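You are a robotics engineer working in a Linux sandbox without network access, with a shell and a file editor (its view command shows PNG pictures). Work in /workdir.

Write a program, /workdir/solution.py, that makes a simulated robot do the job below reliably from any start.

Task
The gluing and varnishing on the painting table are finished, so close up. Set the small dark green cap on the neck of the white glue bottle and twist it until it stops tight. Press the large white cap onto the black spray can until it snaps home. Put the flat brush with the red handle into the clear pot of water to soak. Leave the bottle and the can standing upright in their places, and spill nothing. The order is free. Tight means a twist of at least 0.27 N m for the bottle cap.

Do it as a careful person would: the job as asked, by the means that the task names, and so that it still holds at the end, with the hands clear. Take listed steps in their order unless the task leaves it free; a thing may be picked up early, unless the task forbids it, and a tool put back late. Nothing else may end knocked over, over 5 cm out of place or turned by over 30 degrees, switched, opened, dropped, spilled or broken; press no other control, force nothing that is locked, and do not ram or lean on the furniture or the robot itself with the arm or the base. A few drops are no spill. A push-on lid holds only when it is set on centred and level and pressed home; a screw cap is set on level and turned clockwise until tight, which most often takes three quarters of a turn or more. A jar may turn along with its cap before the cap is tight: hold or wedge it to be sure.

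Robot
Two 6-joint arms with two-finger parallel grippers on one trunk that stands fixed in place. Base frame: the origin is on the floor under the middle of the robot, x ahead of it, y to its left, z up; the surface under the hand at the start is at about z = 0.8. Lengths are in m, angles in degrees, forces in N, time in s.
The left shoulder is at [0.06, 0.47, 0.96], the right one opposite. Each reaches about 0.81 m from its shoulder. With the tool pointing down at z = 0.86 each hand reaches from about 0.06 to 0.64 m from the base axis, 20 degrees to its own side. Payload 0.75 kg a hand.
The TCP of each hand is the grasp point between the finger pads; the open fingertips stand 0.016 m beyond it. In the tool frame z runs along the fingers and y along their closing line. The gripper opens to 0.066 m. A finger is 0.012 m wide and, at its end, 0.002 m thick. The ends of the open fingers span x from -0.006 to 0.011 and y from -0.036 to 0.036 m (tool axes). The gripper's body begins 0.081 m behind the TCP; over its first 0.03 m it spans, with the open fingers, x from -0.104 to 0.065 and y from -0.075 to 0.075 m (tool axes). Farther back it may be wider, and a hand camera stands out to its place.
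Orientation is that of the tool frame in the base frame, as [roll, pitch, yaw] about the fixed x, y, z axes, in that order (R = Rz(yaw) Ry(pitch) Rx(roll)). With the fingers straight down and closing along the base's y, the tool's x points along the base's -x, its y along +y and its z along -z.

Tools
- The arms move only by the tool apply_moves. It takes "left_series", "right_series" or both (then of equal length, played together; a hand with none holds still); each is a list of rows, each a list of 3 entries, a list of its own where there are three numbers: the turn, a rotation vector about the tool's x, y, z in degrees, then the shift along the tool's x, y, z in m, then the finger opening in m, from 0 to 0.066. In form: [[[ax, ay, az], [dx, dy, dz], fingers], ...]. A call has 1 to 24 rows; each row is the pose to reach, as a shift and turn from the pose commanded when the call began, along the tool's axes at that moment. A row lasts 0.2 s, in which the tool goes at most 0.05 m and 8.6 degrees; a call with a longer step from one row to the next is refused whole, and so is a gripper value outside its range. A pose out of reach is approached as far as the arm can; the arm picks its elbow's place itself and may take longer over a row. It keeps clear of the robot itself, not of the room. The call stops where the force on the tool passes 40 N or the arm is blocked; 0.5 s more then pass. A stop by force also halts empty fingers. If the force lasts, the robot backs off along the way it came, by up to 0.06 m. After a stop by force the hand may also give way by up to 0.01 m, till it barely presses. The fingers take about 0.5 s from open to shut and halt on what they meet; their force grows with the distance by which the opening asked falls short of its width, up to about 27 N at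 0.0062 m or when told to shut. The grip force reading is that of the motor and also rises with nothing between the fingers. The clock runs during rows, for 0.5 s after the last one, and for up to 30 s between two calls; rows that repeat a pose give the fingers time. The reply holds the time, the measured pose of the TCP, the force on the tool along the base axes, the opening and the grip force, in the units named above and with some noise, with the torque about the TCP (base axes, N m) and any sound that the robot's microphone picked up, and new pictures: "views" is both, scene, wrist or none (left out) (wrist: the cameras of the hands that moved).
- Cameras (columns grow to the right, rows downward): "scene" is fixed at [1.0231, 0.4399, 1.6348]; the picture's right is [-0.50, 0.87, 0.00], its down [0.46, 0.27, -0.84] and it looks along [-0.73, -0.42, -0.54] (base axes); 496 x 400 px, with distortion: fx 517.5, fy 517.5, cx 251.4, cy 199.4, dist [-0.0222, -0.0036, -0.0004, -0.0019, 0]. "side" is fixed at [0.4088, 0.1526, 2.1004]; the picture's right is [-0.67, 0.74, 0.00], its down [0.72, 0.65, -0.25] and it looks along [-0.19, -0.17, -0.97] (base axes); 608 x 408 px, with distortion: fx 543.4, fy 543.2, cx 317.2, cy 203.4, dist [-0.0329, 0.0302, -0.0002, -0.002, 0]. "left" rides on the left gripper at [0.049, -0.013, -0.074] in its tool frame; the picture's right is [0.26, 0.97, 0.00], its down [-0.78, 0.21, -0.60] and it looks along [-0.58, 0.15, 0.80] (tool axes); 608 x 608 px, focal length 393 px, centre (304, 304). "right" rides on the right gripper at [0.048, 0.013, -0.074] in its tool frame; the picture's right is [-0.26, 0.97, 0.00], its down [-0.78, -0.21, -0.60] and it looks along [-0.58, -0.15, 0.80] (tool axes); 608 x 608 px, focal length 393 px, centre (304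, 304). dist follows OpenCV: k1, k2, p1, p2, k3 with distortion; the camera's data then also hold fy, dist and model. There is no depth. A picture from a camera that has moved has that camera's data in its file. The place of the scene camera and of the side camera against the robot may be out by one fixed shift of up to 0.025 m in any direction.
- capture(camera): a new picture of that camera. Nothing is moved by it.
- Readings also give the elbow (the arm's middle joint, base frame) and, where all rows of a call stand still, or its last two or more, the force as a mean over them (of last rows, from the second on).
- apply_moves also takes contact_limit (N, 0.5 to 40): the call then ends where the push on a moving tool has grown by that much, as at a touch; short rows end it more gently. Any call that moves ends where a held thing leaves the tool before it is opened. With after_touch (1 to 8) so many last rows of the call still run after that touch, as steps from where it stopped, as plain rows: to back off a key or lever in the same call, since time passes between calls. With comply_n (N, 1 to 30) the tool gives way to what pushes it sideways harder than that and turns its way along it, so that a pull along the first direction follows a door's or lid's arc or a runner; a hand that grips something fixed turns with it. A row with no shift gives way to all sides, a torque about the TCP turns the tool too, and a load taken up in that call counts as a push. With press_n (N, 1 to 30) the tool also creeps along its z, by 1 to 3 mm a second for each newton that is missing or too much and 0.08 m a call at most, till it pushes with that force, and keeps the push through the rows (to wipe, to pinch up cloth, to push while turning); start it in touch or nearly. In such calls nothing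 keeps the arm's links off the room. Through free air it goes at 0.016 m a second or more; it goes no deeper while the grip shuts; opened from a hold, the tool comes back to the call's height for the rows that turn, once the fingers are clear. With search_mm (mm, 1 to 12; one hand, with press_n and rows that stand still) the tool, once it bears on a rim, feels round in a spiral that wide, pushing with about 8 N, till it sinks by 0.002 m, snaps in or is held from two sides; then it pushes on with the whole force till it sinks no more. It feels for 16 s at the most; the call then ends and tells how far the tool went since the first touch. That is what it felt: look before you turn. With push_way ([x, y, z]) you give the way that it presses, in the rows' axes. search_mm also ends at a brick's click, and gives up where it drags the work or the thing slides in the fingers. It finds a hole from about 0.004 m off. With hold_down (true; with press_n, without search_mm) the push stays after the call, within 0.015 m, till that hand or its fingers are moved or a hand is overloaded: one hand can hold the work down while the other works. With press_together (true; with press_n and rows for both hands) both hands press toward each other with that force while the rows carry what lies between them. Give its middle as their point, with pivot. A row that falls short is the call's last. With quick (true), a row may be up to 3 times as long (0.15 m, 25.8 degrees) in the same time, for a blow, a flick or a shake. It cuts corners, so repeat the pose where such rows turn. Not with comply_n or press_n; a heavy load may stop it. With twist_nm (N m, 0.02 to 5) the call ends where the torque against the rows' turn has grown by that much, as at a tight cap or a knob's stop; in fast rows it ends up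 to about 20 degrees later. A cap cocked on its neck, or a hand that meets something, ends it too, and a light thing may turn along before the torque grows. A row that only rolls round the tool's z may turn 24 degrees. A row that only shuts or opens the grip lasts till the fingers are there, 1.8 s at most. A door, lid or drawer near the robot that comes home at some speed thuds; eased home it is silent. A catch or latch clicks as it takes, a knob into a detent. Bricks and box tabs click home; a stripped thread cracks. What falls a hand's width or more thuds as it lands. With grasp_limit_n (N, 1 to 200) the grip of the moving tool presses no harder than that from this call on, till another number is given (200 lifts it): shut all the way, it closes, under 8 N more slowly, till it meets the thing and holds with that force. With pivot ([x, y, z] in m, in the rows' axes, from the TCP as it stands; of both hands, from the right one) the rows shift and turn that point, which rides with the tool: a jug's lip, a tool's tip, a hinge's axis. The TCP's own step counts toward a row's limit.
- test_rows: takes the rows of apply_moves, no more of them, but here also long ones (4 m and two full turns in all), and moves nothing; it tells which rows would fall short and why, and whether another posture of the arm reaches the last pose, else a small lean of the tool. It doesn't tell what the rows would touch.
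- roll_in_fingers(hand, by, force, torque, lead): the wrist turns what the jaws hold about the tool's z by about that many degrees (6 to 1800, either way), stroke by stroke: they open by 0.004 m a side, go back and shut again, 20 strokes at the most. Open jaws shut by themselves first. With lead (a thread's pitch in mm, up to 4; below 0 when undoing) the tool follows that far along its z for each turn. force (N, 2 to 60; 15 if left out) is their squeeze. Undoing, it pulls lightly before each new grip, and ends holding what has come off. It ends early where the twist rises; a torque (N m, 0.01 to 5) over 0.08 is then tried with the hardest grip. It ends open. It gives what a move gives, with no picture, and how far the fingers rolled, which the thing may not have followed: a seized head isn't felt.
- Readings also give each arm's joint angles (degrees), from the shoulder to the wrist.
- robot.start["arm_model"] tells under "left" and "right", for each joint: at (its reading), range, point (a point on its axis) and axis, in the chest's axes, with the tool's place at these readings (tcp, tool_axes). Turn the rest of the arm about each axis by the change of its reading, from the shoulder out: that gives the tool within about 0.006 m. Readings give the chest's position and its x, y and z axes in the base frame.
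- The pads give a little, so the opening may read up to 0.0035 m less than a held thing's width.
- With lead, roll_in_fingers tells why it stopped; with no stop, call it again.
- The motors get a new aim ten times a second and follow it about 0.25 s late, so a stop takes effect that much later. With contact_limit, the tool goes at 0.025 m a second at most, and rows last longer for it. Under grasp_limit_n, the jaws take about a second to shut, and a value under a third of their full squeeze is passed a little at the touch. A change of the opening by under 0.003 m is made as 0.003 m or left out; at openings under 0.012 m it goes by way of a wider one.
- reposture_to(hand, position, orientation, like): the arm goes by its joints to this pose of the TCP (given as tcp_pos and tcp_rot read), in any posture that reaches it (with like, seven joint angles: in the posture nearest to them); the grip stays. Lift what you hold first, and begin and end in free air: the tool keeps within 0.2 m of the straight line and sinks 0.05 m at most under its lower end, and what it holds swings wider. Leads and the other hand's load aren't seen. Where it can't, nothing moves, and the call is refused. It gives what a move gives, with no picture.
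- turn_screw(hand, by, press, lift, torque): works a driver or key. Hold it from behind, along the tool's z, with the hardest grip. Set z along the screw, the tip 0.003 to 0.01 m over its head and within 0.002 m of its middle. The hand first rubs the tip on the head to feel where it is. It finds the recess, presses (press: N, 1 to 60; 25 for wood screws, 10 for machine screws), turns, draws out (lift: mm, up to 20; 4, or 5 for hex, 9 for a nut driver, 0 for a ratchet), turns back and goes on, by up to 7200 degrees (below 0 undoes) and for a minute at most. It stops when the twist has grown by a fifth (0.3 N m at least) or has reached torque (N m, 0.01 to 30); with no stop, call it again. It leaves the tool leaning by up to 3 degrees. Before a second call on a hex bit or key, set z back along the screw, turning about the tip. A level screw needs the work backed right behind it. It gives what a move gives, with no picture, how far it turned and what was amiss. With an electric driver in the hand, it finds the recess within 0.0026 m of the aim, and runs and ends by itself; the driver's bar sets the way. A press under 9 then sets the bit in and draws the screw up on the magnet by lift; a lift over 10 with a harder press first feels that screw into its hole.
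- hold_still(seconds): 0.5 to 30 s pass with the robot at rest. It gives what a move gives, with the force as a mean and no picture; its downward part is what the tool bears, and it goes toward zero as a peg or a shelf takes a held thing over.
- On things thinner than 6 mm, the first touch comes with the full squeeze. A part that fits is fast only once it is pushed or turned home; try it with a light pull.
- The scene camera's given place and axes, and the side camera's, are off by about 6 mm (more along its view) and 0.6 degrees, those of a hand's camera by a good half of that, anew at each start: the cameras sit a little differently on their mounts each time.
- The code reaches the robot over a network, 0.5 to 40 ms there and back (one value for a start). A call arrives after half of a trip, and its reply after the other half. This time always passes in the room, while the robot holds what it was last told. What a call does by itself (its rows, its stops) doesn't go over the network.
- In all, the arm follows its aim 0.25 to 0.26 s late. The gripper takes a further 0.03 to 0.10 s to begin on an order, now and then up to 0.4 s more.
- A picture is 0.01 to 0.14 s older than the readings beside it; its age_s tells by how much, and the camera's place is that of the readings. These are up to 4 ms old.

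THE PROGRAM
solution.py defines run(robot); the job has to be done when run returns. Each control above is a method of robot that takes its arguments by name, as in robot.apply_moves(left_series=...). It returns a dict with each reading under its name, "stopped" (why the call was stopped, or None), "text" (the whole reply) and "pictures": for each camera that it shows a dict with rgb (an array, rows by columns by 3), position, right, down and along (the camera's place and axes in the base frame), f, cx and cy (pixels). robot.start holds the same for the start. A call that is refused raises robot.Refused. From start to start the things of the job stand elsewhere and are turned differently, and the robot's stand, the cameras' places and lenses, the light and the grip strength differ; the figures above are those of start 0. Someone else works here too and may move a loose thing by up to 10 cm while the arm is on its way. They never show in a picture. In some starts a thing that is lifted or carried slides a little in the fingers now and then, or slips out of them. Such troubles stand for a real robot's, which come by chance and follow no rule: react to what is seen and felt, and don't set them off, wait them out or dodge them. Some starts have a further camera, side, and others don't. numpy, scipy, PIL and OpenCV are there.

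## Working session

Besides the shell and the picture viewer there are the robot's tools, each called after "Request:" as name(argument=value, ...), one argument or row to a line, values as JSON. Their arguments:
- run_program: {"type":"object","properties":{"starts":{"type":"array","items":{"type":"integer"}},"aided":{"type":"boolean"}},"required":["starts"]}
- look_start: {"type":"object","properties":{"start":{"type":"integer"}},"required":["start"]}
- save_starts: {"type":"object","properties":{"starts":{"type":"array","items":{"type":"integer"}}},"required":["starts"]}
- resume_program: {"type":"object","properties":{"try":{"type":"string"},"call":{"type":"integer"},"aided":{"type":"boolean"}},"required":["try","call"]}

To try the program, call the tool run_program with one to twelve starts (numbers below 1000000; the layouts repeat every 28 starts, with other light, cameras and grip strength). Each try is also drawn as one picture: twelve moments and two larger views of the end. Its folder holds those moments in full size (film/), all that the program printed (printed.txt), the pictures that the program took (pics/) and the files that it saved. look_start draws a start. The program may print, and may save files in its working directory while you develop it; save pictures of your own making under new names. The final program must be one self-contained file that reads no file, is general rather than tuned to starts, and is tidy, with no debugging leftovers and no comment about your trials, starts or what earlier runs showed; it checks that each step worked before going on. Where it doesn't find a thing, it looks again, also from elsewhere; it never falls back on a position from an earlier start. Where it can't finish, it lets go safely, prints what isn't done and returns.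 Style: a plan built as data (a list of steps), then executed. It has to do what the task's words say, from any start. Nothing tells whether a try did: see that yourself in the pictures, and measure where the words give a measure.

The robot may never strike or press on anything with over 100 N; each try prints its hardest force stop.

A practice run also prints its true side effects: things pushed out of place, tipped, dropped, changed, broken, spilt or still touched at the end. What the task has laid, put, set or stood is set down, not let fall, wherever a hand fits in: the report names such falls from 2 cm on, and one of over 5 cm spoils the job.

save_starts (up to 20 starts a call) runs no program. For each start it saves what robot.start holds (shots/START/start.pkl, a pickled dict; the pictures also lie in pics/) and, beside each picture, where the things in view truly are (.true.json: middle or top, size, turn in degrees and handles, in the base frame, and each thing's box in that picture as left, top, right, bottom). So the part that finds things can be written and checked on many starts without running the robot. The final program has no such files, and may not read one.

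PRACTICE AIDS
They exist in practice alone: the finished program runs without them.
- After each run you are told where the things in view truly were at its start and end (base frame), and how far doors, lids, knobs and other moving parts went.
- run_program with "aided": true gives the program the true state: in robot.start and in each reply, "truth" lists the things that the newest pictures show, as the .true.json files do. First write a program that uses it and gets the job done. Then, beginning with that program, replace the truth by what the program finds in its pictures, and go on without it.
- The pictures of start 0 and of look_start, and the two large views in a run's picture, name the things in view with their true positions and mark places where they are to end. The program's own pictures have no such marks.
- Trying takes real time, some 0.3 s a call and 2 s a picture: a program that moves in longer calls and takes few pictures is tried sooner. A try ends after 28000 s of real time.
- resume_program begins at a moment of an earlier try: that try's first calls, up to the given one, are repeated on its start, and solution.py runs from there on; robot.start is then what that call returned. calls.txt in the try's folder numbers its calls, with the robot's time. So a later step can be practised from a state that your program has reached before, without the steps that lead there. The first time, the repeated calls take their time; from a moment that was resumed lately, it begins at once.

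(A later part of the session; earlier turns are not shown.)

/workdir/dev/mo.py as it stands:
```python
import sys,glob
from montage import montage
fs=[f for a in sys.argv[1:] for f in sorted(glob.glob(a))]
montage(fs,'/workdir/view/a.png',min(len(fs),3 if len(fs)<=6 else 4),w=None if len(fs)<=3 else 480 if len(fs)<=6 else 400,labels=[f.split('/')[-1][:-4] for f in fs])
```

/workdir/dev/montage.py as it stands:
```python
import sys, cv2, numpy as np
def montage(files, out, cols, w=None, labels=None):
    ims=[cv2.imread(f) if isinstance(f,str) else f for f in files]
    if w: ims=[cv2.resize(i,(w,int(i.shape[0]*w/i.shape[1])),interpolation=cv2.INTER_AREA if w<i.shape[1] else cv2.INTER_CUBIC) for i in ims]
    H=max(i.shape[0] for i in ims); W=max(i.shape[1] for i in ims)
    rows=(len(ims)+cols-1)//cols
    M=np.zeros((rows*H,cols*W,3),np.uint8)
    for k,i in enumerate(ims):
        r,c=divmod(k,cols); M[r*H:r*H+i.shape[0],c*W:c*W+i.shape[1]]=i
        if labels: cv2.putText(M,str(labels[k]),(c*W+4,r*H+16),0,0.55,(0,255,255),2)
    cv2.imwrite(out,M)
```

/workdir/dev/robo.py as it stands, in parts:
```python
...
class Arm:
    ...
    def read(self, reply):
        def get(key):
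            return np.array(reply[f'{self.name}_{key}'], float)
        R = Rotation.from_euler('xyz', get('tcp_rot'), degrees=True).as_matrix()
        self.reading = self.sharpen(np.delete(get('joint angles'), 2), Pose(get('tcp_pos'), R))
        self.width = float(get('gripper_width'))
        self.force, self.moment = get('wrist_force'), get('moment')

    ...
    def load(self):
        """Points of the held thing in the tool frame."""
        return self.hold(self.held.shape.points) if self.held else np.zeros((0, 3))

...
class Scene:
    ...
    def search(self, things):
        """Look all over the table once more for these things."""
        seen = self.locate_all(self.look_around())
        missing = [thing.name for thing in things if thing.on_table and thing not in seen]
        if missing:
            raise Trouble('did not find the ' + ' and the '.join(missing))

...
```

```bash
cd /workdir/runs; grep -E "^ *(5[5-9]|6[0-9]|70) " 040_start126/dev.txt | cut -c1-170; python - <<'E'
import pickle
log=pickle.load(open('040_start126/log.pkl','rb'))
for l in log:
    if 55<=l['n']<=72:
        T={t['name']:(t['centre'],t.get('tilt')) for t in l.get('truth') or []}
        print(l['n'],l['call'][:5],l.get('right_tcp_pos'),l.get('right_gripper_width'),T.get('spray can'),T.get('spray can cap'),'snap' in l.get('text',''))
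E
cd 040_start131; python /workdir/dev/mo.py 'ov/1[78]*'; cp /workdir/view/a.png /workdir/view/b.png; cd ../040_start146;  python /workdir/dev/mo.py 'ov/[12][84]*'
```

```text
 55 hold can cap sup 0.88 p [13.6, 0.1, 47.5] change [-0.5, 0.1, 3.8] [-0.6, -4.3, 0.1] w 0.0638 truth ([0.315, -0.203, 1.064], -82.0, 6)
 55 gone? can 0 0.88 ([0.315, -0.202, 0.905], -2.0, 0)
 57 reach right [0.3107, -0.2023, 1.0456] calls 2 err [-0.4, 0.4, 0.3] [-0.4, -0.6, 0.3] q [47.0, -9.0, 104.0, 0.0, 68.0, 0.0]
 58 press (2,) p [0.3117, -0.2002, 1.0407] F [5.8, 4.0, 12.5] Mz 0.01 q6 0
 59 press (4,) p [0.3115, -0.2004, 1.0399] F [5.2, 6.0, 14.4] Mz 0.08 q6 0
 60 press (6,) p [0.3106, -0.2012, 1.0381] F [3.7, 6.1, 14.6] Mz 0.04 q6 0
 61 press (8,) p [0.3109, -0.2012, 1.0379] F [2.9, 5.1, 13.6] Mz 0.02 q6 0
 62 press (10,) p [0.3114, -0.2011, 1.0377] F [5.1, 7.1, 21.5] Mz 0.09 q6 0
 63 press (12,) p [0.3116, -0.2013, 1.0376] F [7.2, 7.5, 26.1] Mz 0.12 q6 0
 64 press (14,) p [0.3118, -0.2015, 1.0374] F [2.5, 3.7, 20.2] Mz 0.05 q6 0
 65    >> apply_moves ['heard: snap']
 65 press (1, 5) p [0.3098, -0.2045, 1.0381] F [-3.5, -3.4, 9.5] Mz 0.01 q6 0
 68 reach right [0.3098, -0.2045, 1.0981] calls 3 err [-1.9, -0.4, -0.2] [-0.0, -0.2, -0.1] q [46.0, -9.0, 94.0, 0.0, 79.0, -0.0]
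 70 hold can cap sup 0.82 p [14.8, -0.1, 46.5] change [0.6, -0.1, -1.5] [-0.2, -2.0, 0.1] w 0.0638 truth ([0.239, -0.129, 1.133], -82.0, 3)
 70 locate can 1 False sup 0.2 p [0.2958, -0.1763, 0.7984] moved [-15.4, 25.7, -0.2] err [52.8, -52.3]
55 captu None None ([0.315, -0.202, 0.905], 0) ([0.315, -0.203, 1.064], 6) False
56 apply [0.3115, -0.1967, 1.0487] 0.0638 ([0.315, -0.202, 0.905], 0) ([0.314, -0.204, 1.022], 6) False
57 apply [0.3107, -0.1949, 1.049] 0.0638 ([0.315, -0.202, 0.905], 0) ([0.313, -0.202, 1.022], 6) False
58 apply [0.3118, -0.1935, 1.0443] 0.0638 ([0.315, -0.202, 0.905], 0) ([0.314, -0.201, 1.018], 6) False
59 apply [0.3116, -0.1937, 1.0435] 0.0638 ([0.315, -0.202, 0.905], 0) ([0.314, -0.201, 1.017], 5) False
60 apply [0.3107, -0.1945, 1.0416] 0.0638 ([0.313, -0.204, 0.906], 1) ([0.313, -0.202, 1.016], 1) False
61 apply [0.311, -0.1945, 1.0415] 0.0638 ([0.314, -0.204, 0.906], 1) ([0.313, -0.202, 1.016], 1) False
62 apply [0.3116, -0.1944, 1.0413] 0.0638 ([0.314, -0.204, 0.905], 1) ([0.314, -0.202, 1.015], 1) False
63 apply [0.3118, -0.1946, 1.0412] 0.0638 ([0.314, -0.204, 0.905], 1) ([0.314, -0.202, 1.015], 1) False
64 apply [0.312, -0.1948, 1.041] 0.0638 ([0.314, -0.204, 0.905], 1) ([0.314, -0.202, 1.015], 0) False
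65 apply [0.3099, -0.1977, 1.0416] 0.0638 ([0.313, -0.204, 0.906], 1) ([0.312, -0.206, 1.016], 1) True
66 apply [0.3077, -0.1987, 1.0811] 0.0638 ([0.309, -0.208, 0.945], 0) ([0.309, -0.208, 1.056], 0) False
67 apply [0.3104, -0.1956, 1.092] 0.0638 ([0.314, -0.202, 0.956], 1) ([0.313, -0.204, 1.066], 1) False
68 apply [0.3108, -0.1964, 1.1023] 0.0638 ([0.318, -0.199, 0.966], 4) ([0.314, -0.204, 1.076], 4) False
69 apply [0.2329, -0.1204, 1.1581] 0.0638 ([0.243, -0.124, 1.023], 3) ([0.239, -0.129, 1.133], 3) False
70 captu None None ([0.243, -0.124, 1.023], 3) ([0.239, -0.129, 1.133], 3) False
71 apply [0.2719, -0.3384, 1.1617] 0.0638 ([0.25, -0.335, 1.03], 10) ([0.268, -0.342, 1.139], 10) False
72 apply [0.2712, -0.3392, 1.161] 0.0638 ([0.249, -0.336, 1.03], 10) ([0.267, -0.343, 1.139], 10) False
```

View /workdir/view/b.png

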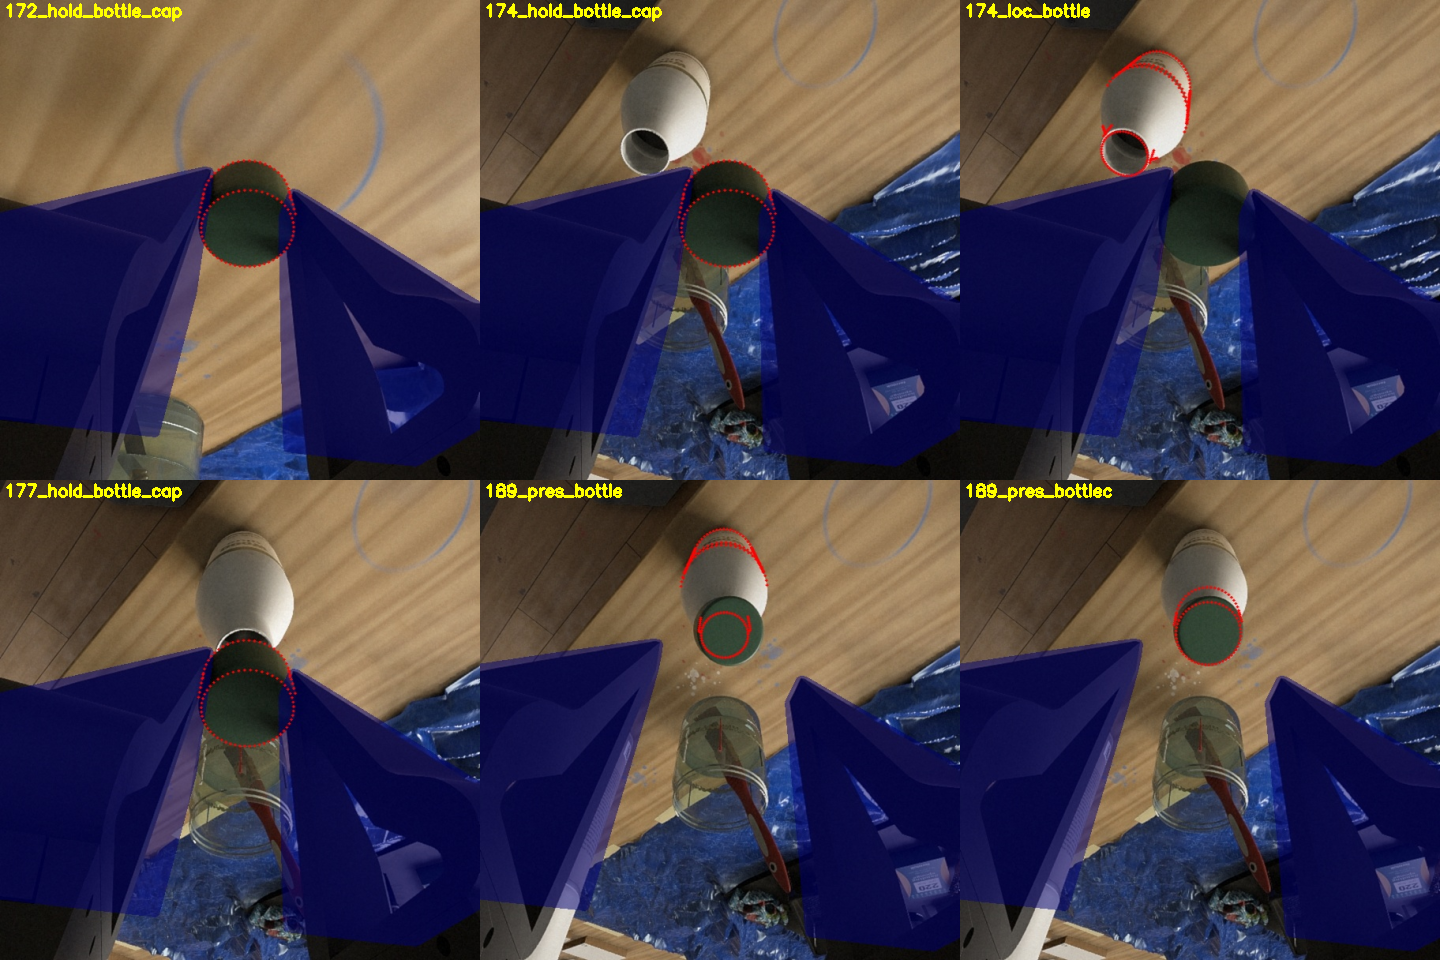

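View /workdir/view/a.png

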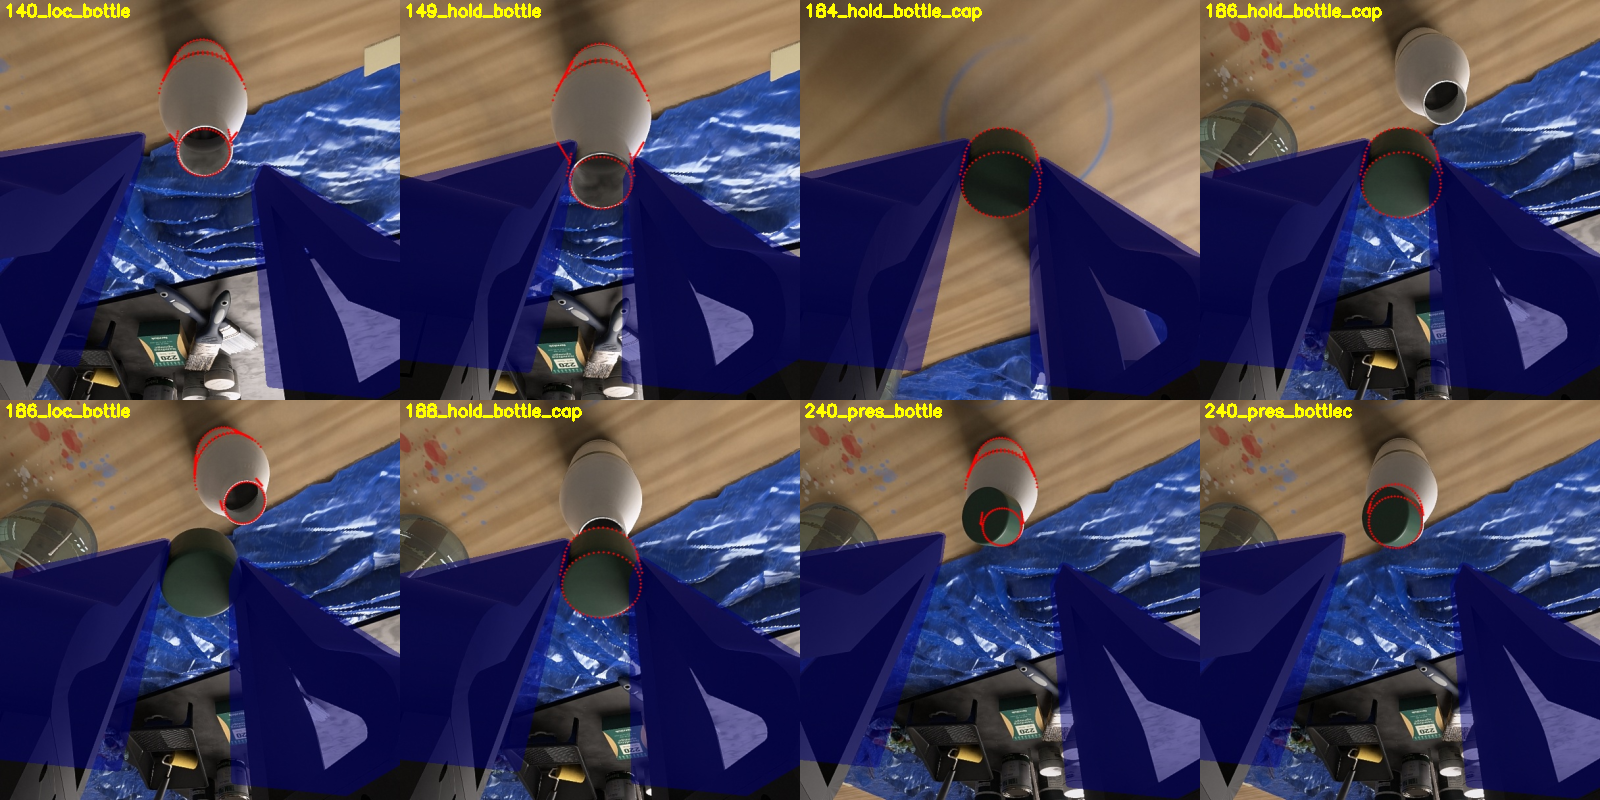

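```bash
cd /workdir/runs; python - <<'E'
import pickle
for run,a,b in (('040_start131',177,196),('040_start146',193,241)):
  log=pickle.load(open(run+'/log.pkl','rb'))
  for l in log:
    if a<=l['n']<=b and (run.endswith('131') or 'press_n' in l['kw'] or l['n']>234):
        T={t['name']:(t['centre'],t.get('tilt')) for t in l.get('truth') or []}
        print(l['n'],l['call'][:5],l['kw'].get('press_n'),l.get('left_tcp_pos'),l.get('left_gripper_width'),T.get('glue bottle'),T.get('bottle cap'))
E
```

```text
177 captu None None None ([0.343, 0.026, 0.878], 0) ([0.342, 0.027, 0.986], 1)
178 apply None [0.3393, 0.0174, 0.9761] 0.028 ([0.343, 0.026, 0.878], 0) ([0.342, 0.027, 0.969], 0)
179 apply None [0.338, 0.0191, 0.9761] 0.028 ([0.343, 0.026, 0.878], 0) ([0.342, 0.029, 0.969], 1)
180 apply None [0.34, 0.019, 0.9759] 0.028 ([0.343, 0.026, 0.878], 0) ([0.343, 0.029, 0.969], 1)
181 apply None [0.3406, 0.0185, 0.9797] 0.028 ([0.343, 0.026, 0.878], 0) ([0.344, 0.028, 0.973], 0)
182 apply None [0.3389, 0.0187, 0.9793] 0.028 ([0.343, 0.026, 0.878], 0) ([0.342, 0.028, 0.972], 0)
183 apply None [0.3388, 0.0187, 0.9795] 0.028 ([0.343, 0.026, 0.878], 0) ([0.342, 0.028, 0.973], 0)
184 apply 2 [0.3385, 0.0193, 0.9722] 0.028 ([0.343, 0.026, 0.878], 0) ([0.342, 0.029, 0.965], 1)
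185 apply 1 [0.3386, 0.0192, 0.9722] 0.028 ([0.343, 0.026, 0.878], 0) ([0.342, 0.029, 0.965], 1)
186 apply None [0.3385, 0.0194, 0.9717] 0.048 ([0.343, 0.026, 0.878], 0) ([0.342, 0.029, 0.96], 21)
187 apply None [0.3381, 0.0202, 1.0169] 0.048 ([0.343, 0.026, 0.878], 0) ([0.342, 0.029, 0.96], 21)
188 apply None [0.3387, 0.0189, 1.0206] 0.048 ([0.343, 0.026, 0.878], 0) ([0.342, 0.029, 0.96], 21)
189 captu None None None ([0.343, 0.026, 0.878], 0) ([0.342, 0.029, 0.96], 21)
190 apply None [0.2778, 0.342, 1.1606] 0.048 ([0.343, 0.026, 0.878], 0) ([0.342, 0.029, 0.96], 21)
191 apply None [0.223, 0.054, 1.1961] 0.048 ([0.343, 0.026, 0.878], 0) ([0.342, 0.029, 0.96], 21)
192 captu None None None ([0.343, 0.026, 0.878], 0) ([0.342, 0.029, 0.96], 21)
193 apply None [0.3185, 0.225, 1.1426] 0.048 ([0.343, 0.026, 0.878], 0) ([0.342, 0.029, 0.96], 21)
194 captu None None None ([0.343, 0.026, 0.878], 0) ([0.342, 0.029, 0.96], 21)
195 apply None [0.2497, 0.2595, 1.1677] 0.048 ([0.343, 0.026, 0.878], 0) ([0.342, 0.029, 0.96], 21)
196 captu None None None ([0.343, 0.026, 0.878], 0) ([0.342, 0.029, 0.96], 21)
196 apply 2 [0.3832, 0.1715, 0.9774] 0.0286 ([0.385, 0.169, 0.878], 0) ([0.383, 0.169, 0.965], 0)
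197 apply 3 [0.3833, 0.1715, 0.9772] 0.0286 ([0.385, 0.169, 0.878], 0) ([0.383, 0.169, 0.965], 0)
198 apply 4 [0.3844, 0.1707, 0.9772] 0.0286 ([0.385, 0.169, 0.878], 1) ([0.384, 0.168, 0.965], 1)
203 apply 2 [0.3824, 0.1723, 0.9772] 0.0286 ([0.385, 0.169, 0.878], 0) ([0.382, 0.17, 0.965], 1)
204 apply 3 [0.3829, 0.1719, 0.9771] 0.0286 ([0.385, 0.169, 0.878], 0) ([0.383, 0.169, 0.965], 1)
205 apply 4 [0.3823, 0.1722, 0.9771] 0.0286 ([0.385, 0.169, 0.878], 0) ([0.382, 0.17, 0.965], 1)
211 apply 2 [0.3832, 0.1697, 0.9777] 0.0286 ([0.385, 0.169, 0.878], 0) ([0.383, 0.167, 0.966], 5)
212 apply 3 [0.3827, 0.1698, 0.9778] 0.0286 ([0.385, 0.169, 0.878], 0) ([0.383, 0.167, 0.966], 5)
213 apply 4 [0.3832, 0.1698, 0.977] 0.0286 ([0.385, 0.169, 0.878], 0) ([0.383, 0.167, 0.966], 2)
220 apply 2 [0.3837, 0.173, 0.9777] 0.0286 ([0.385, 0.169, 0.878], 0) ([0.384, 0.17, 0.966], 1)
221 apply 3 [0.3845, 0.1726, 0.9769] 0.0286 ([0.385, 0.169, 0.878], 0) ([0.384, 0.17, 0.965], 1)
222 apply 4 [0.3845, 0.1729, 0.9766] 0.0286 ([0.385, 0.169, 0.878], 0) ([0.384, 0.17, 0.965], 2)
232 apply 2 [0.3817, 0.1708, 0.9811] 0.0286 ([0.385, 0.169, 0.878], 0) ([0.382, 0.168, 0.97], 2)
233 apply 3 [0.3809, 0.1716, 0.9764] 0.0286 ([0.385, 0.169, 0.878], 0) ([0.381, 0.169, 0.965], 3)
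234 apply 4 [0.3808, 0.1717, 0.9763] 0.0286 ([0.385, 0.169, 0.878], 0) ([0.381, 0.169, 0.965], 3)
235 apply 1 [0.3795, 0.1726, 0.9767] 0.0286 ([0.385, 0.169, 0.878], 0) ([0.38, 0.17, 0.965], 2)
236 apply None [0.3788, 0.1735, 0.9754] 0.0475 ([0.385, 0.169, 0.878], 0) ([0.378, 0.166, 0.959], 41)
237 apply None [0.3794, 0.1731, 1.0186] 0.0475 ([0.385, 0.169, 0.878], 0) ([0.378, 0.166, 0.959], 41)
238 apply None [0.3792, 0.1728, 1.022] 0.0475 ([0.385, 0.169, 0.878], 0) ([0.378, 0.166, 0.959], 41)
239 apply None [0.3796, 0.1726, 1.028] 0.0475 ([0.385, 0.169, 0.878], 0) ([0.378, 0.166, 0.959], 41)
240 captu None None None ([0.385, 0.169, 0.878], 0) ([0.378, 0.166, 0.959], 41)
241 apply None [0.264, 0.3466, 1.1678] 0.0475 ([0.385, 0.169, 0.878], 0) ([0.378, 0.166, 0.959], 41)
```

```bash
cd /workdir/runs; grep -E "!!!|>>|=====|hold brush|locate brush|LOCATE brush" 040_start138/dev.txt | cut -c1-190 | sed -n '4,50p'
```

```text
 46 ===== press_can_cap 101.1
 57    >> apply_moves ['heard: snap']
 63 ===== park 129.3
 64 ===== take_brush 133.6
 68 locate brush 1 True sup 0.68 p [0.261, 0.1352, 0.801] moved [-1.4, 0.1, 0.7] err [-0.0, 0.2]
 72 locate brush 1 True sup 0.71 p [0.261, 0.1356, 0.8013] moved [0.0, 0.4, 0.4] err [-0.0, 0.6]
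 78 hold brush sup 0.89 p [-46.9, -1.1, 15.0] change [-0.7, -0.2, -1.5] [-0.1, -0.1, 0.4] w 0.0157 truth ([0.261, 0.136, 0.845], -82.0, 1)
 78 ===== dip_brush 151.9
 79    >> apply_moves ['stopped in row 6 (left hand): the held thing left the tool; the commanded pose is now the measured one']
 79 !!!!! Trouble('stopped in row 6 (left hand): the held thing left the tool; the commanded pose is now the measured one')
 79 ===== make_safe 154.6
117 LOCATE brush 14 True sup 0.59 p [0.2616, 0.1457, 0.8009] moved [0.6, 10.2, -0.4] err [1.6, -0.3]
117 ===== park 230.3
117 ===== take_brush 230.3
120 locate brush 1 True sup 0.74 p [0.2601, 0.1468, 0.8017] moved [-1.5, 1.1, 0.8] err [0.1, 0.8]
126 locate brush 1 True sup 0.77 p [0.2602, 0.1477, 0.802] moved [0.1, 0.8, 0.2] err [0.2, 1.7]
136 hold brush sup 0.7 p [-57.2, -0.6, 35.9] change [-0.4, -1.3, -1.7] [0.1, -0.7, -0.2] w 0.0154 truth ([0.26, 0.146, 0.846], -82.0, 0)
136 ===== dip_brush 259.6
140 hold brush sup 0.76 p [-55.8, 0.3, 38.3] change [0.9, 0.8, 2.0] [-0.1, 1.4, -0.6] w 0.0151 truth ([0.289, 0.115, 1.056], 110.0, 71)
141    >> apply_moves ['heard: thud', 'stopped in row 11 (left hand): the held thing left the tool; the commanded pose is now the measured one']
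141 !!!!! Trouble('stopped in row 11 (left hand): the held thing left the tool; the commanded pose is now the measured one')
141 ===== make_safe 277.0
142    >> apply_moves ['heard: thud, thud']
182 LOCATE brush 14 True sup 0.36 p [0.2531, 0.1499, 0.7995] moved [-7.0, 2.3, -2.5] err [-9.9, 115.9]
182 ===== park 356.9
182 ===== take_brush 356.9
185 locate brush 1 False sup 0.28 p [0.2489, 0.1362, 0.7998] moved [-4.2, -13.7, 0.3] err [-14.1, 102.2]
217 LOCATE brush 14 True sup 0.38 p [0.2524, 0.142, 0.7976] moved [-0.8, -8.0, -1.9] err [-11.6, 108.0]
220 locate brush 1 False sup 0.23 p [0.2525, 0.1425, 0.7975] moved [0.2, 0.5, -0.1] err [-11.5, 108.5]
220 !!!!! Trouble('could not make sure where the brush is')
220 ===== make_safe 452.6
256 LOCATE brush 14 True sup 0.38 p [0.2524, 0.1364, 0.7971] moved [0.1, -5.5, -0.5] err [-11.6, 102.4]
256 ===== park 524.6
256 ===== take_brush 524.6
259 locate brush 1 False sup 0.26 p [0.2495, 0.1344, 0.7969] moved [-2.9, -2.0, -0.3] err [-14.5, 100.4]
294 LOCATE brush 14 True sup 0.35 p [0.251, 0.1293, 0.7955] moved [-1.5, -7.1, -1.7] err [-13.0, 95.3]
297 locate brush 1 False sup 0.23 p [0.2504, 0.1274, 0.7953] moved [-0.6, -1.9, -0.1] err [-13.6, 93.4]
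297 !!!!! Trouble('could not make sure where the brush is')
297 ===== make_safe 624.6
331 LOCATE brush 14 True sup 0.37 p [0.2507, 0.1254, 0.7946] moved [-0.3, -3.9, -0.9] err [-13.3, 91.4]
331 ===== park 692.9
331 ===== take_brush 692.9
334 locate brush 1 False sup 0.21 p [0.2493, 0.1133, 0.7949] moved [-1.3, -12.1, 0.3] err [-14.7, 79.3]
368 LOCATE brush 14 True sup 0.32 p [0.2504, 0.1247, 0.7936] moved [-0.3, -0.8, -1.0] err [-13.6, 90.7]
370 locate brush 1 False sup 0.21 p [0.2512, 0.1227, 0.7934] moved [0.8, -2.0, -0.2] err [-12.8, 88.7]
370 !!!!! Trouble('could not make sure where the brush is')
370 ===== make_safe 791.1
```

```bash
cd /workdir/runs; grep -E "^ *(13[6-9]|14[0-2]) " 040_start138/dev.txt | cut -c1-200; python - <<'E'
import pickle,numpy as np
log=pickle.load(open('040_start138/log.pkl','rb'))
for l in log:
    if 77<=l['n']<=80 or 135<=l['n']<=143:
        T={t['name']:(t['centre'],t.get('yaw'),t.get('tilt')) for t in l.get('truth') or []}
        s=l['kw'].get('left_series')
        print(l['n'],l['time_s'],l['call'][:5],s and len(s),l.get('left_tcp_pos'),l.get('left_tcp_rot'),l.get('left_gripper_width'),l.get('left_grasp_force'),T.get('small brush'))
        if l['n'] in(79,141): print([np.round(np.array(r[1])*1e3).astype(int).tolist() for r in s[:12]])
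E
grep -l "left the tool" 0[3-4]*/dev.txt | wc -l; grep -h -B3 "left the tool" 03[3-9]*/dev.txt | grep -E "=====|>>" | cut -c1-120
```

```text
136 hold brush sup 0.7 p [-57.2, -0.6, 35.9] change [-0.4, -1.3, -1.7] [0.1, -0.7, -0.2] w 0.0154 truth ([0.26, 0.146, 0.846], -82.0, 0)
136 ===== dip_brush 259.6
140 hold brush sup 0.76 p [-55.8, 0.3, 38.3] change [0.9, 0.8, 2.0] [-0.1, 1.4, -0.6] w 0.0151 truth ([0.289, 0.115, 1.056], 110.0, 71)
140 locate pot 1 True sup 0.63 p [0.4041, -0.0062, 0.8005] moved [-0.5, 0.3, -0.9] err [-0.9, -2.2]
141    >> apply_moves ['heard: thud', 'stopped in row 11 (left hand): the held thing left the tool; the commanded pose is now the measured one']
141 !!!!! Trouble('stopped in row 11 (left hand): the held thing left the tool; the commanded pose is now the measured one')
141 brush fit 0.6285 [0.4041, -0.0062, 0.8005] ([0.157, 0.012, 0.468], 153.0, 95)
141 ===== make_safe 277.0
142    >> apply_moves ['heard: thud, thud']
142 jaws left 0.048 -> 0.0475 at [0.3645, 0.013, 1.1131]
77 151.9 apply 1 [0.2546, 0.1857, 0.8592] [-179.2, 0.1, 99.6] 0.0157 26.8 ([0.261, 0.136, 0.845], -82.0, 1)
8
162    >> apply_moves ['stopped in row 1 (left hand): the held thing left the tool; the commanded pose is now the measur
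367    >> apply_moves ['stopped in row 8 (left hand): the held thing left the tool; the commanded pose is now the measur
418    >> apply_moves ['stopped in row 9 (left hand): the held thing left the tool; the commanded pose is now the measur
122    >> apply_moves ['stopped in row 5 (left hand): the held thing left the tool; the commanded pose is now the measur
114    >> apply_moves ['stopped in row 6 (right hand): the held thing left the tool; the commanded pose is now the measu
294 ===== dip_brush 648.6
295    >> apply_moves ['stopped in row 9 (left hand): the held thing left the tool; the commanded pose is now the measur
169    >> apply_moves ['stopped in row 7 (right hand): the held thing left the tool; the commanded pose is now the measu
128 ===== dip_brush 265.9
129    >> apply_moves ['stopped in row 6 (left hand): the held thing left the tool; the commanded pose is now the measur
350    >> apply_moves ['stopped in row 4 (left hand): the held thing left the tool; the commanded pose is now the measur
410    >> apply_moves ['stopped in row 1 (left hand): the held thing left the tool; the commanded pose is now the measurTraceback (most recent call last):
  File "<stdin>", line 7, in <module>
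KeyError: 'time_s'
```

View /workdir/runs/040_start138/film.png

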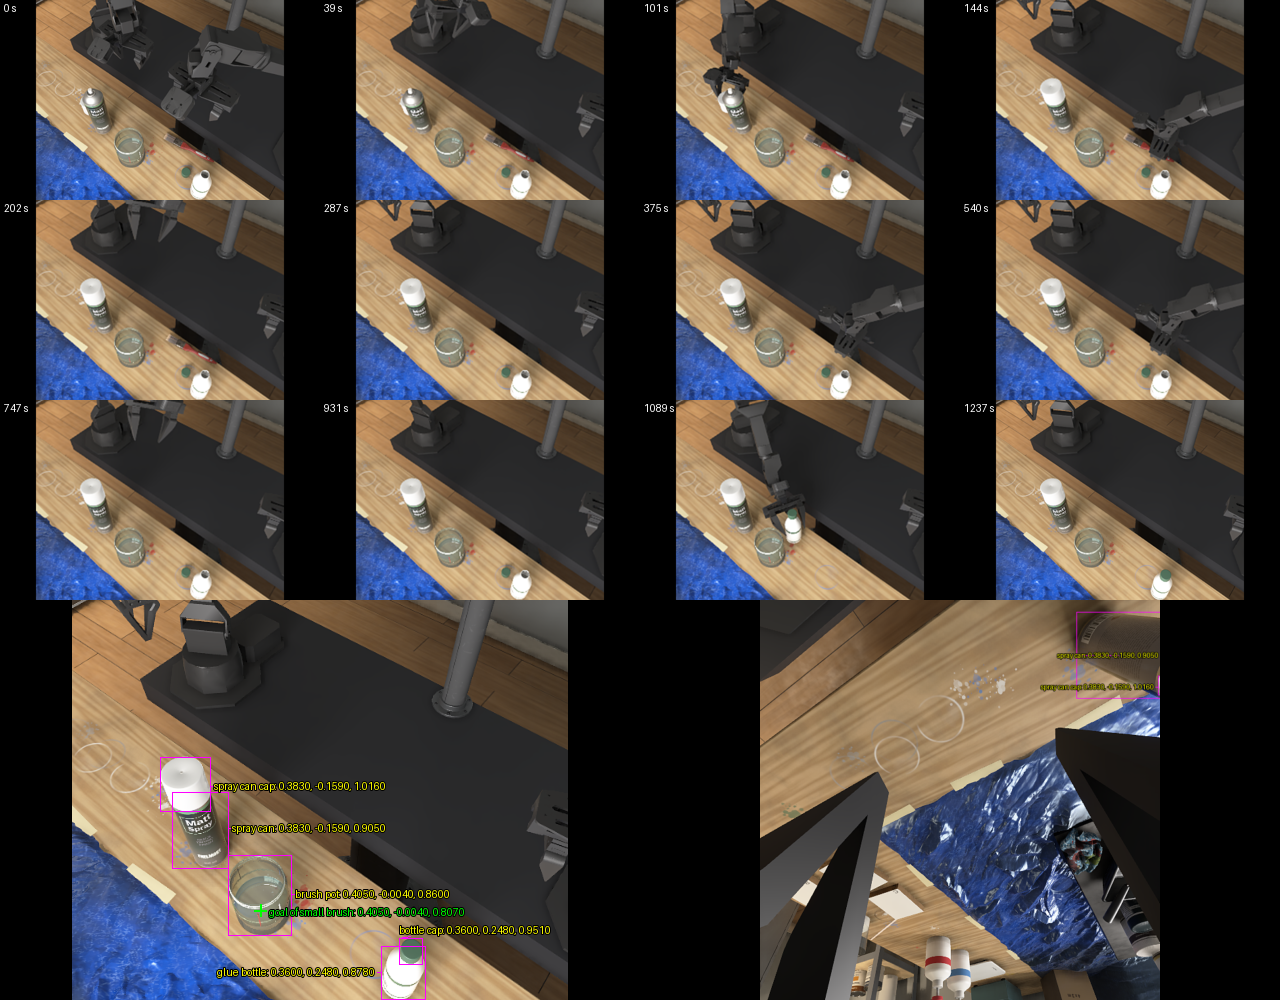

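```bash
cd /workdir/runs; python - <<'E'
import pickle,numpy as np,glob,re
for d in sorted(glob.glob('0[34]*')):
    try: T=open(d+'/dev.txt').read()
    except: continue
    if 'left the tool' not in T: continue
    log={l['n']:l for l in pickle.load(open(d+'/log.pkl','rb'))}
    L=T.split('\n')
    for i,l in enumerate(L):
        if '>>' in l and 'left the tool' in l:
            n=int(l.split()[0]); side='left' if 'left hand' in l else 'right'
            j=[k for k in L[:i] if ' jaws %s 0.0 '%side in k][-1]; nj=int(j.split()[0])
            h=[k for k in L[:i] if ' hold ' in k and int(k.split()[0])>nj]
            loc=[k for k in L[:i] if ' locate ' in k and int(k.split()[0])<nj][-1]
            print(d[:3],d[9:],n,loc.split('locate')[1].split(' 1 ')[0],'t since grasp %.1f'%(log[n]['time_s']-log[nj]['time_s']),'tcp',log[n][side+'_tcp_pos'],'grip',log[nj][side+'_grasp_force'],'w',[log[k].get(side+'_gripper_width') for k in range(nj,n+1) if side+'_gripper_width' in log[k]][-7:],[re.search(r' p (\[.*?\])',k)[1] for k in h][-1:])
E
```

```text
033 66 162  bottle t since grasp 3.7 tcp [0.4616, 0.1971, 0.9753] grip 26.8 w [0.0235, 0.0235, 0.0245, 0.0] ['[2.2, -0.2, 171.1]']
033 66 367  bottle t since grasp 5.8 tcp [0.3574, 0.1688, 0.9777] grip 27.1 w [0.0285, 0.0285, 0.0285, 0.0285, 0.0] ['[2.8, 0.5, 162.6]']
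033 66 418  bottle t since grasp 7.3 tcp [0.3838, 0.1762, 0.9788] grip 27.1 w [0.0283, 0.0283, 0.0283, 0.0283, 0.0283, 0.0283, 0.0] ['[3.7, 1.2, 162.7]']
033 82 122  bottle t since grasp 4.5 tcp [0.3633, 0.2445, 1.0053] grip 32.8 w [0.0235, 0.0235, 0.0235, 0.0] ['[3.6, -0.7, 160.9]']
036 107 114  brush t since grasp 2.3 tcp [0.3134, -0.1778, 0.8563] grip 33.2 w [0.0152, 0.0] []
036 109 295  brush t since grasp 6.9 tcp [0.2958, 0.1755, 0.941] grip 33.3 w [0.0154, 0.0154, 0.0154, 0.0] ['[-58.3, -0.6, 25.9]']
036 117 169  can cap t since grasp 52.4 tcp [0.3593, -0.2804, 0.8339] grip 26.0 w [0.0601, 0.0601, 0.0601, 0.0601, 0.0601, 0.0591, 0.0] ['[-14.5, 0.0, 27.8]']
036 64 129  brush t since grasp 6.7 tcp [0.2996, 0.0413, 0.9107] grip 33.6 w [0.0156, 0.0156, 0.0156, 0.0156, 0.0] ['[-44.8, -0.0, 23.0]']
037 109 350  bottle t since grasp 11.3 tcp [0.4188, 0.1693, 0.9778] grip 33.4 w [0.0283, 0.0283, 0.0283, 0.0283, 0.0283, 0.0283, 0.0] ['[3.6, 0.4, 161.2]']
037 109 410  bottle t since grasp 7.4 tcp [0.4262, 0.1675, 0.9751] grip 33.1 w [0.0283, 0.0283, 0.0283, 0.0283, 0.0283, 0.0302, 0.0] ['[4.5, 0.4, 162.6]']
040 138 79  brush t since grasp 5.1 tcp [0.254, 0.1851, 0.9006] grip 26.9 w [0.0157, 0.0157, 0.0157, 0.0] ['[-46.9, -1.1, 15.0]']
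040 138 141  brush t since grasp 20.0 tcp [0.3674, 0.0187, 1.1152] grip 27.1 w [0.0154, 0.0154, 0.0154, 0.0154, 0.0151, 0.0151, 0.0] ['[-55.8, 0.3, 38.3]']
```

```bash
cd /workdir/runs; grep -E "!!!|>>|=====|hold brush|locate brush|LOCATE brush|reposture|REFUSED|jaws|Error|File" 040_start135/dev.txt | cut -c1-200 | sed -n '8,75p'
```

```text
 67 ===== park 132.4
 68 ===== take_brush 136.5
 69 jaws right 0.048 -> 0.0479 at [0.2705, -0.3479, 1.1626]
 72 locate brush 1 False sup 0.24 p [0.2699, -0.0838, 0.7995] moved [-18.2, -12.4, -0.4] err [-50.1, 75.2]
108 LOCATE brush 14 True sup 0.62 p [0.3234, -0.1572, 0.8019] moved [35.3, -85.7, 1.9] err [3.4, 1.8]
108 !!!!! Trouble('there is no clear way for the brush')
108 ===== make_safe 221.2
144 LOCATE brush 14 True sup 0.61 p [0.3236, -0.157, 0.8005] moved [0.2, 0.2, -1.4] err [3.6, 2.0]
144 ===== park 298.4
144 ===== take_brush 298.4
147 locate brush 1 True sup 0.63 p [0.322, -0.1578, 0.8025] moved [-1.7, -0.8, 2.0] err [2.0, 1.2]
149 locate brush 1 True sup 0.65 p [0.3219, -0.1583, 0.8028] moved [-0.1, -0.5, 0.3] err [1.9, 0.7]
155 jaws right 0.0 -> 0.0153 at [0.3505, -0.2141, 0.8188]
158 hold brush sup 0.48 p [-62.7, -0.0, 11.8] change [0.0, 0.9, -4.2] [-0.1, -2.4, 0.5] w 0.0153 truth ([0.318, -0.159, 0.846], 116.0, 1)
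158 ===== dip_brush 328.3
161 hold brush sup 0.44 p [-62.7, -0.4, 12.2] change [-0.3, 0.2, -2.1] [0.1, -1.4, -0.1] w 0.0153 truth ([0.309, -0.029, 1.071], -174.0, 44)
166 hold brush sup 0.51 p [-59.5, 0.9, -14.2] change [3.0, 1.6, -28.0] [0.1, -16.8, -0.7] w 0.0153 truth ([0.482, -0.103, 1.026], -173.0, 71)
168 REFUSED reposture_to it found no way there; nothing moved
168 reposture right [57.0, 12.0, 88.0, -11.0, 14.0, -53.0] -> [59.0, 9.0, 86.0, 40.0, -12.0, -22.0] err [-2.1, 2.2, 2.3, -51.8, 25.9, -31.1] dt 0.0
168 !!!!! Traceback (most recent call last):
  File "/workdir/dev/dbg.py", line 56, in g
  File "/workdir/dev/robo.py", line 1514, in dip_brush
  File "/workdir/dev/robo.py", line 1204, in deliver
  File "/workdir/dev/robo.py", line 1153, in approach
  File "/workdir/dev/robo.py", line 1020, in travel
  File "/workdir/dev/robo.py", line 345, in sweep
    self.reposture(path[last])
  File "/workdir/dev/dbg.py", line 75, in reposture
  File "/workdir/dev/robo.py", line 308, in reposture
    reply = self.robot.reposture_to(
  File "/workdir/dev/harness.py", line 18, in call
168 ===== make_safe 350.9
170 hold brush sup 0.42 p [-61.2, 2.8, -7.5] change [-1.6, 1.9, 6.7] [0.3, 6.0, -0.9] w 0.0153 truth ([0.325, -0.157, 0.826], 116.0, 14)
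173 jaws right 0.048 -> 0.0483 at [0.3525, -0.2106, 0.8189]
209 LOCATE brush 14 True sup 0.61 p [0.3258, -0.1579, 0.8009] moved [3.9, 0.3, -1.9] err [3.8, 2.1]
209 ===== park 436.3
209 ===== take_brush 436.3
212 locate brush 1 True sup 0.7 p [0.324, -0.1585, 0.8024] moved [-1.8, -0.6, 1.5] err [2.0, 1.5]
217 locate brush 1 True sup 0.67 p [0.3242, -0.1586, 0.803] moved [0.2, -0.1, 0.6] err [2.2, 1.4]
221 jaws right 0.0 -> 0.0153 at [0.3522, -0.2147, 0.8179]
224 hold brush sup 0.48 p [-62.5, -0.3, 11.1] change [0.1, 0.9, -4.0] [-0.2, -2.4, 0.7] w 0.0153 truth ([0.322, -0.161, 0.845], 115.0, 1)
224 ===== dip_brush 468.0
227 hold brush sup 0.46 p [-62.4, -0.6, 12.1] change [-0.2, 0.2, -1.9] [0.1, -0.9, -0.1] w 0.0153 truth ([0.308, -0.028, 1.073], -174.0, 44)
232 hold brush sup 0.48 p [-59.6, -3.4, -14.1] change [2.6, -2.7, -27.1] [-0.1, -17.8, 1.7] w 0.0153 truth ([0.481, -0.104, 1.025], -172.0, 70)
234 REFUSED reposture_to it found no way there; nothing moved
234 reposture right [57.0, 12.0, 88.0, -13.0, 13.0, -51.0] -> [59.0, 9.0, 86.0, 40.0, -13.0, -23.0] err [-2.3, 2.7, 2.0, -53.0, 25.7, -28.7] dt 0.0
234 !!!!! Traceback (most recent call last):
  File "/workdir/dev/dbg.py", line 56, in g
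  File "/workdir/dev/robo.py", line 1514, in dip_brush
  File "/workdir/dev/robo.py", line 1204, in deliver
  File "/workdir/dev/robo.py", line 1153, in approach
  File "/workdir/dev/robo.py", line 1020, in travel
  File "/workdir/dev/robo.py", line 345, in sweep
    self.reposture(path[last])
  File "/workdir/dev/dbg.py", line 75, in reposture
  File "/workdir/dev/robo.py", line 308, in reposture
    reply = self.robot.reposture_to(
  File "/workdir/dev/harness.py", line 18, in call
234 ===== make_safe 490.5
236 hold brush sup 0.4 p [-62.0, -4.2, 1.6] change [-2.4, -0.8, 15.7] [-0.2, 10.5, 0.5] w 0.0153 truth ([0.32, -0.158, 0.826], 119.0, 14)
241 jaws right 0.048 -> 0.0462 at [0.3604, -0.2067, 0.8188]
244 jaws right 0.066 -> 0.066 at [0.3525, -0.2102, 0.8575]
283 LOCATE brush 14 True sup 0.63 p [0.3242, -0.1583, 0.8022] moved [0.0, 0.3, -0.9] err [3.2, 1.7]
283 ===== park 587.2
```

```bash
cd /workdir/runs/040_start135; python /workdir/dev/mo.py 'ov/[123]*hold_brush*'; grep -E "^ *(28[3-9]|29[0-9]|30[0-9]) " dev.txt | grep -vE "LOCATE" | cut -c1-180
```

```text
283 ===== park 587.2
283 ===== take_brush 587.2
284 jaws right 0.048 -> 0.0479 at [0.2719, -0.3473, 1.1527]
287 locate brush 1 True sup 0.66 p [0.3227, -0.1592, 0.803] moved [-1.5, -0.9, 0.9] err [1.7, 0.8]
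288 reach right [0.353, -0.2138, 0.8445] calls 1 err [-1.5, 0.0, -0.8] [0.4, -0.1, -0.4] q [41.0, 18.0, 109.0, 0.0, 52.0, -78.0]
289 locate brush 1 True sup 0.65 p [0.3232, -0.1593, 0.803] moved [0.5, -0.2, -0.0] err [2.2, 0.7]
290 reach right [0.3534, -0.2141, 0.8445] calls 1 err [-0.1, 0.5, 0.8] [0.2, -0.1, 0.3] q [41.0, 18.0, 109.0, 0.0, 52.0, -77.0]
291 reach right [0.3534, -0.2141, 0.8195] calls 1 err [0.9, 0.7, 0.9] [-0.1, -0.0, 0.3] q [41.0, 21.0, 110.0, 0.0, 48.0, -78.0]
292 jaws right 0.0 -> 0.0153 at [0.3532, -0.2155, 0.8178]
294 reach right [0.3532, -0.2155, 0.8578] calls 2 err [0.3, 0.9, -0.1] [-0.3, 0.0, 0.1] q [41.0, 17.0, 108.0, -0.0, 55.0, -78.0]
295 hold brush sup 0.46 p [-63.9, 0.5, 8.5] change [-0.2, 1.1, -6.3] [-0.1, -4.4, 0.3] w 0.0153 truth ([0.32, -0.161, 0.845], 116.0, 1)
295 ===== dip_brush 617.9
298 hold brush sup 0.46 p [-63.8, 0.6, 7.6] change [0.1, 0.1, -0.9] [0.1, -0.0, 0.1] w 0.0153 truth ([0.342, -0.082, 1.087], -169.0, 24)
298 locate pot 1 True sup 0.68 p [0.4424, -0.1042, 0.802] moved [-0.7, -1.9, -0.7] err [1.4, 3.8]
303 reach right [0.4881, -0.0922, 1.093] calls 5 err [-0.2, 1.2, 0.7] [-0.2, -0.1, -0.1] q [54.0, 13.0, 95.0, -87.0, 39.0, -81.0]
304 hold brush sup 0.42 p [-63.9, 0.8, 7.6] change [-0.1, 0.2, 0.0] [0.0, 0.3, -0.0] w 0.0153 truth ([0.483, -0.1, 1.023], -171.0, 74)
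304 gone? pot 0 0.42 ([0.441, -0.108, 0.86], -152.0, 0)
```

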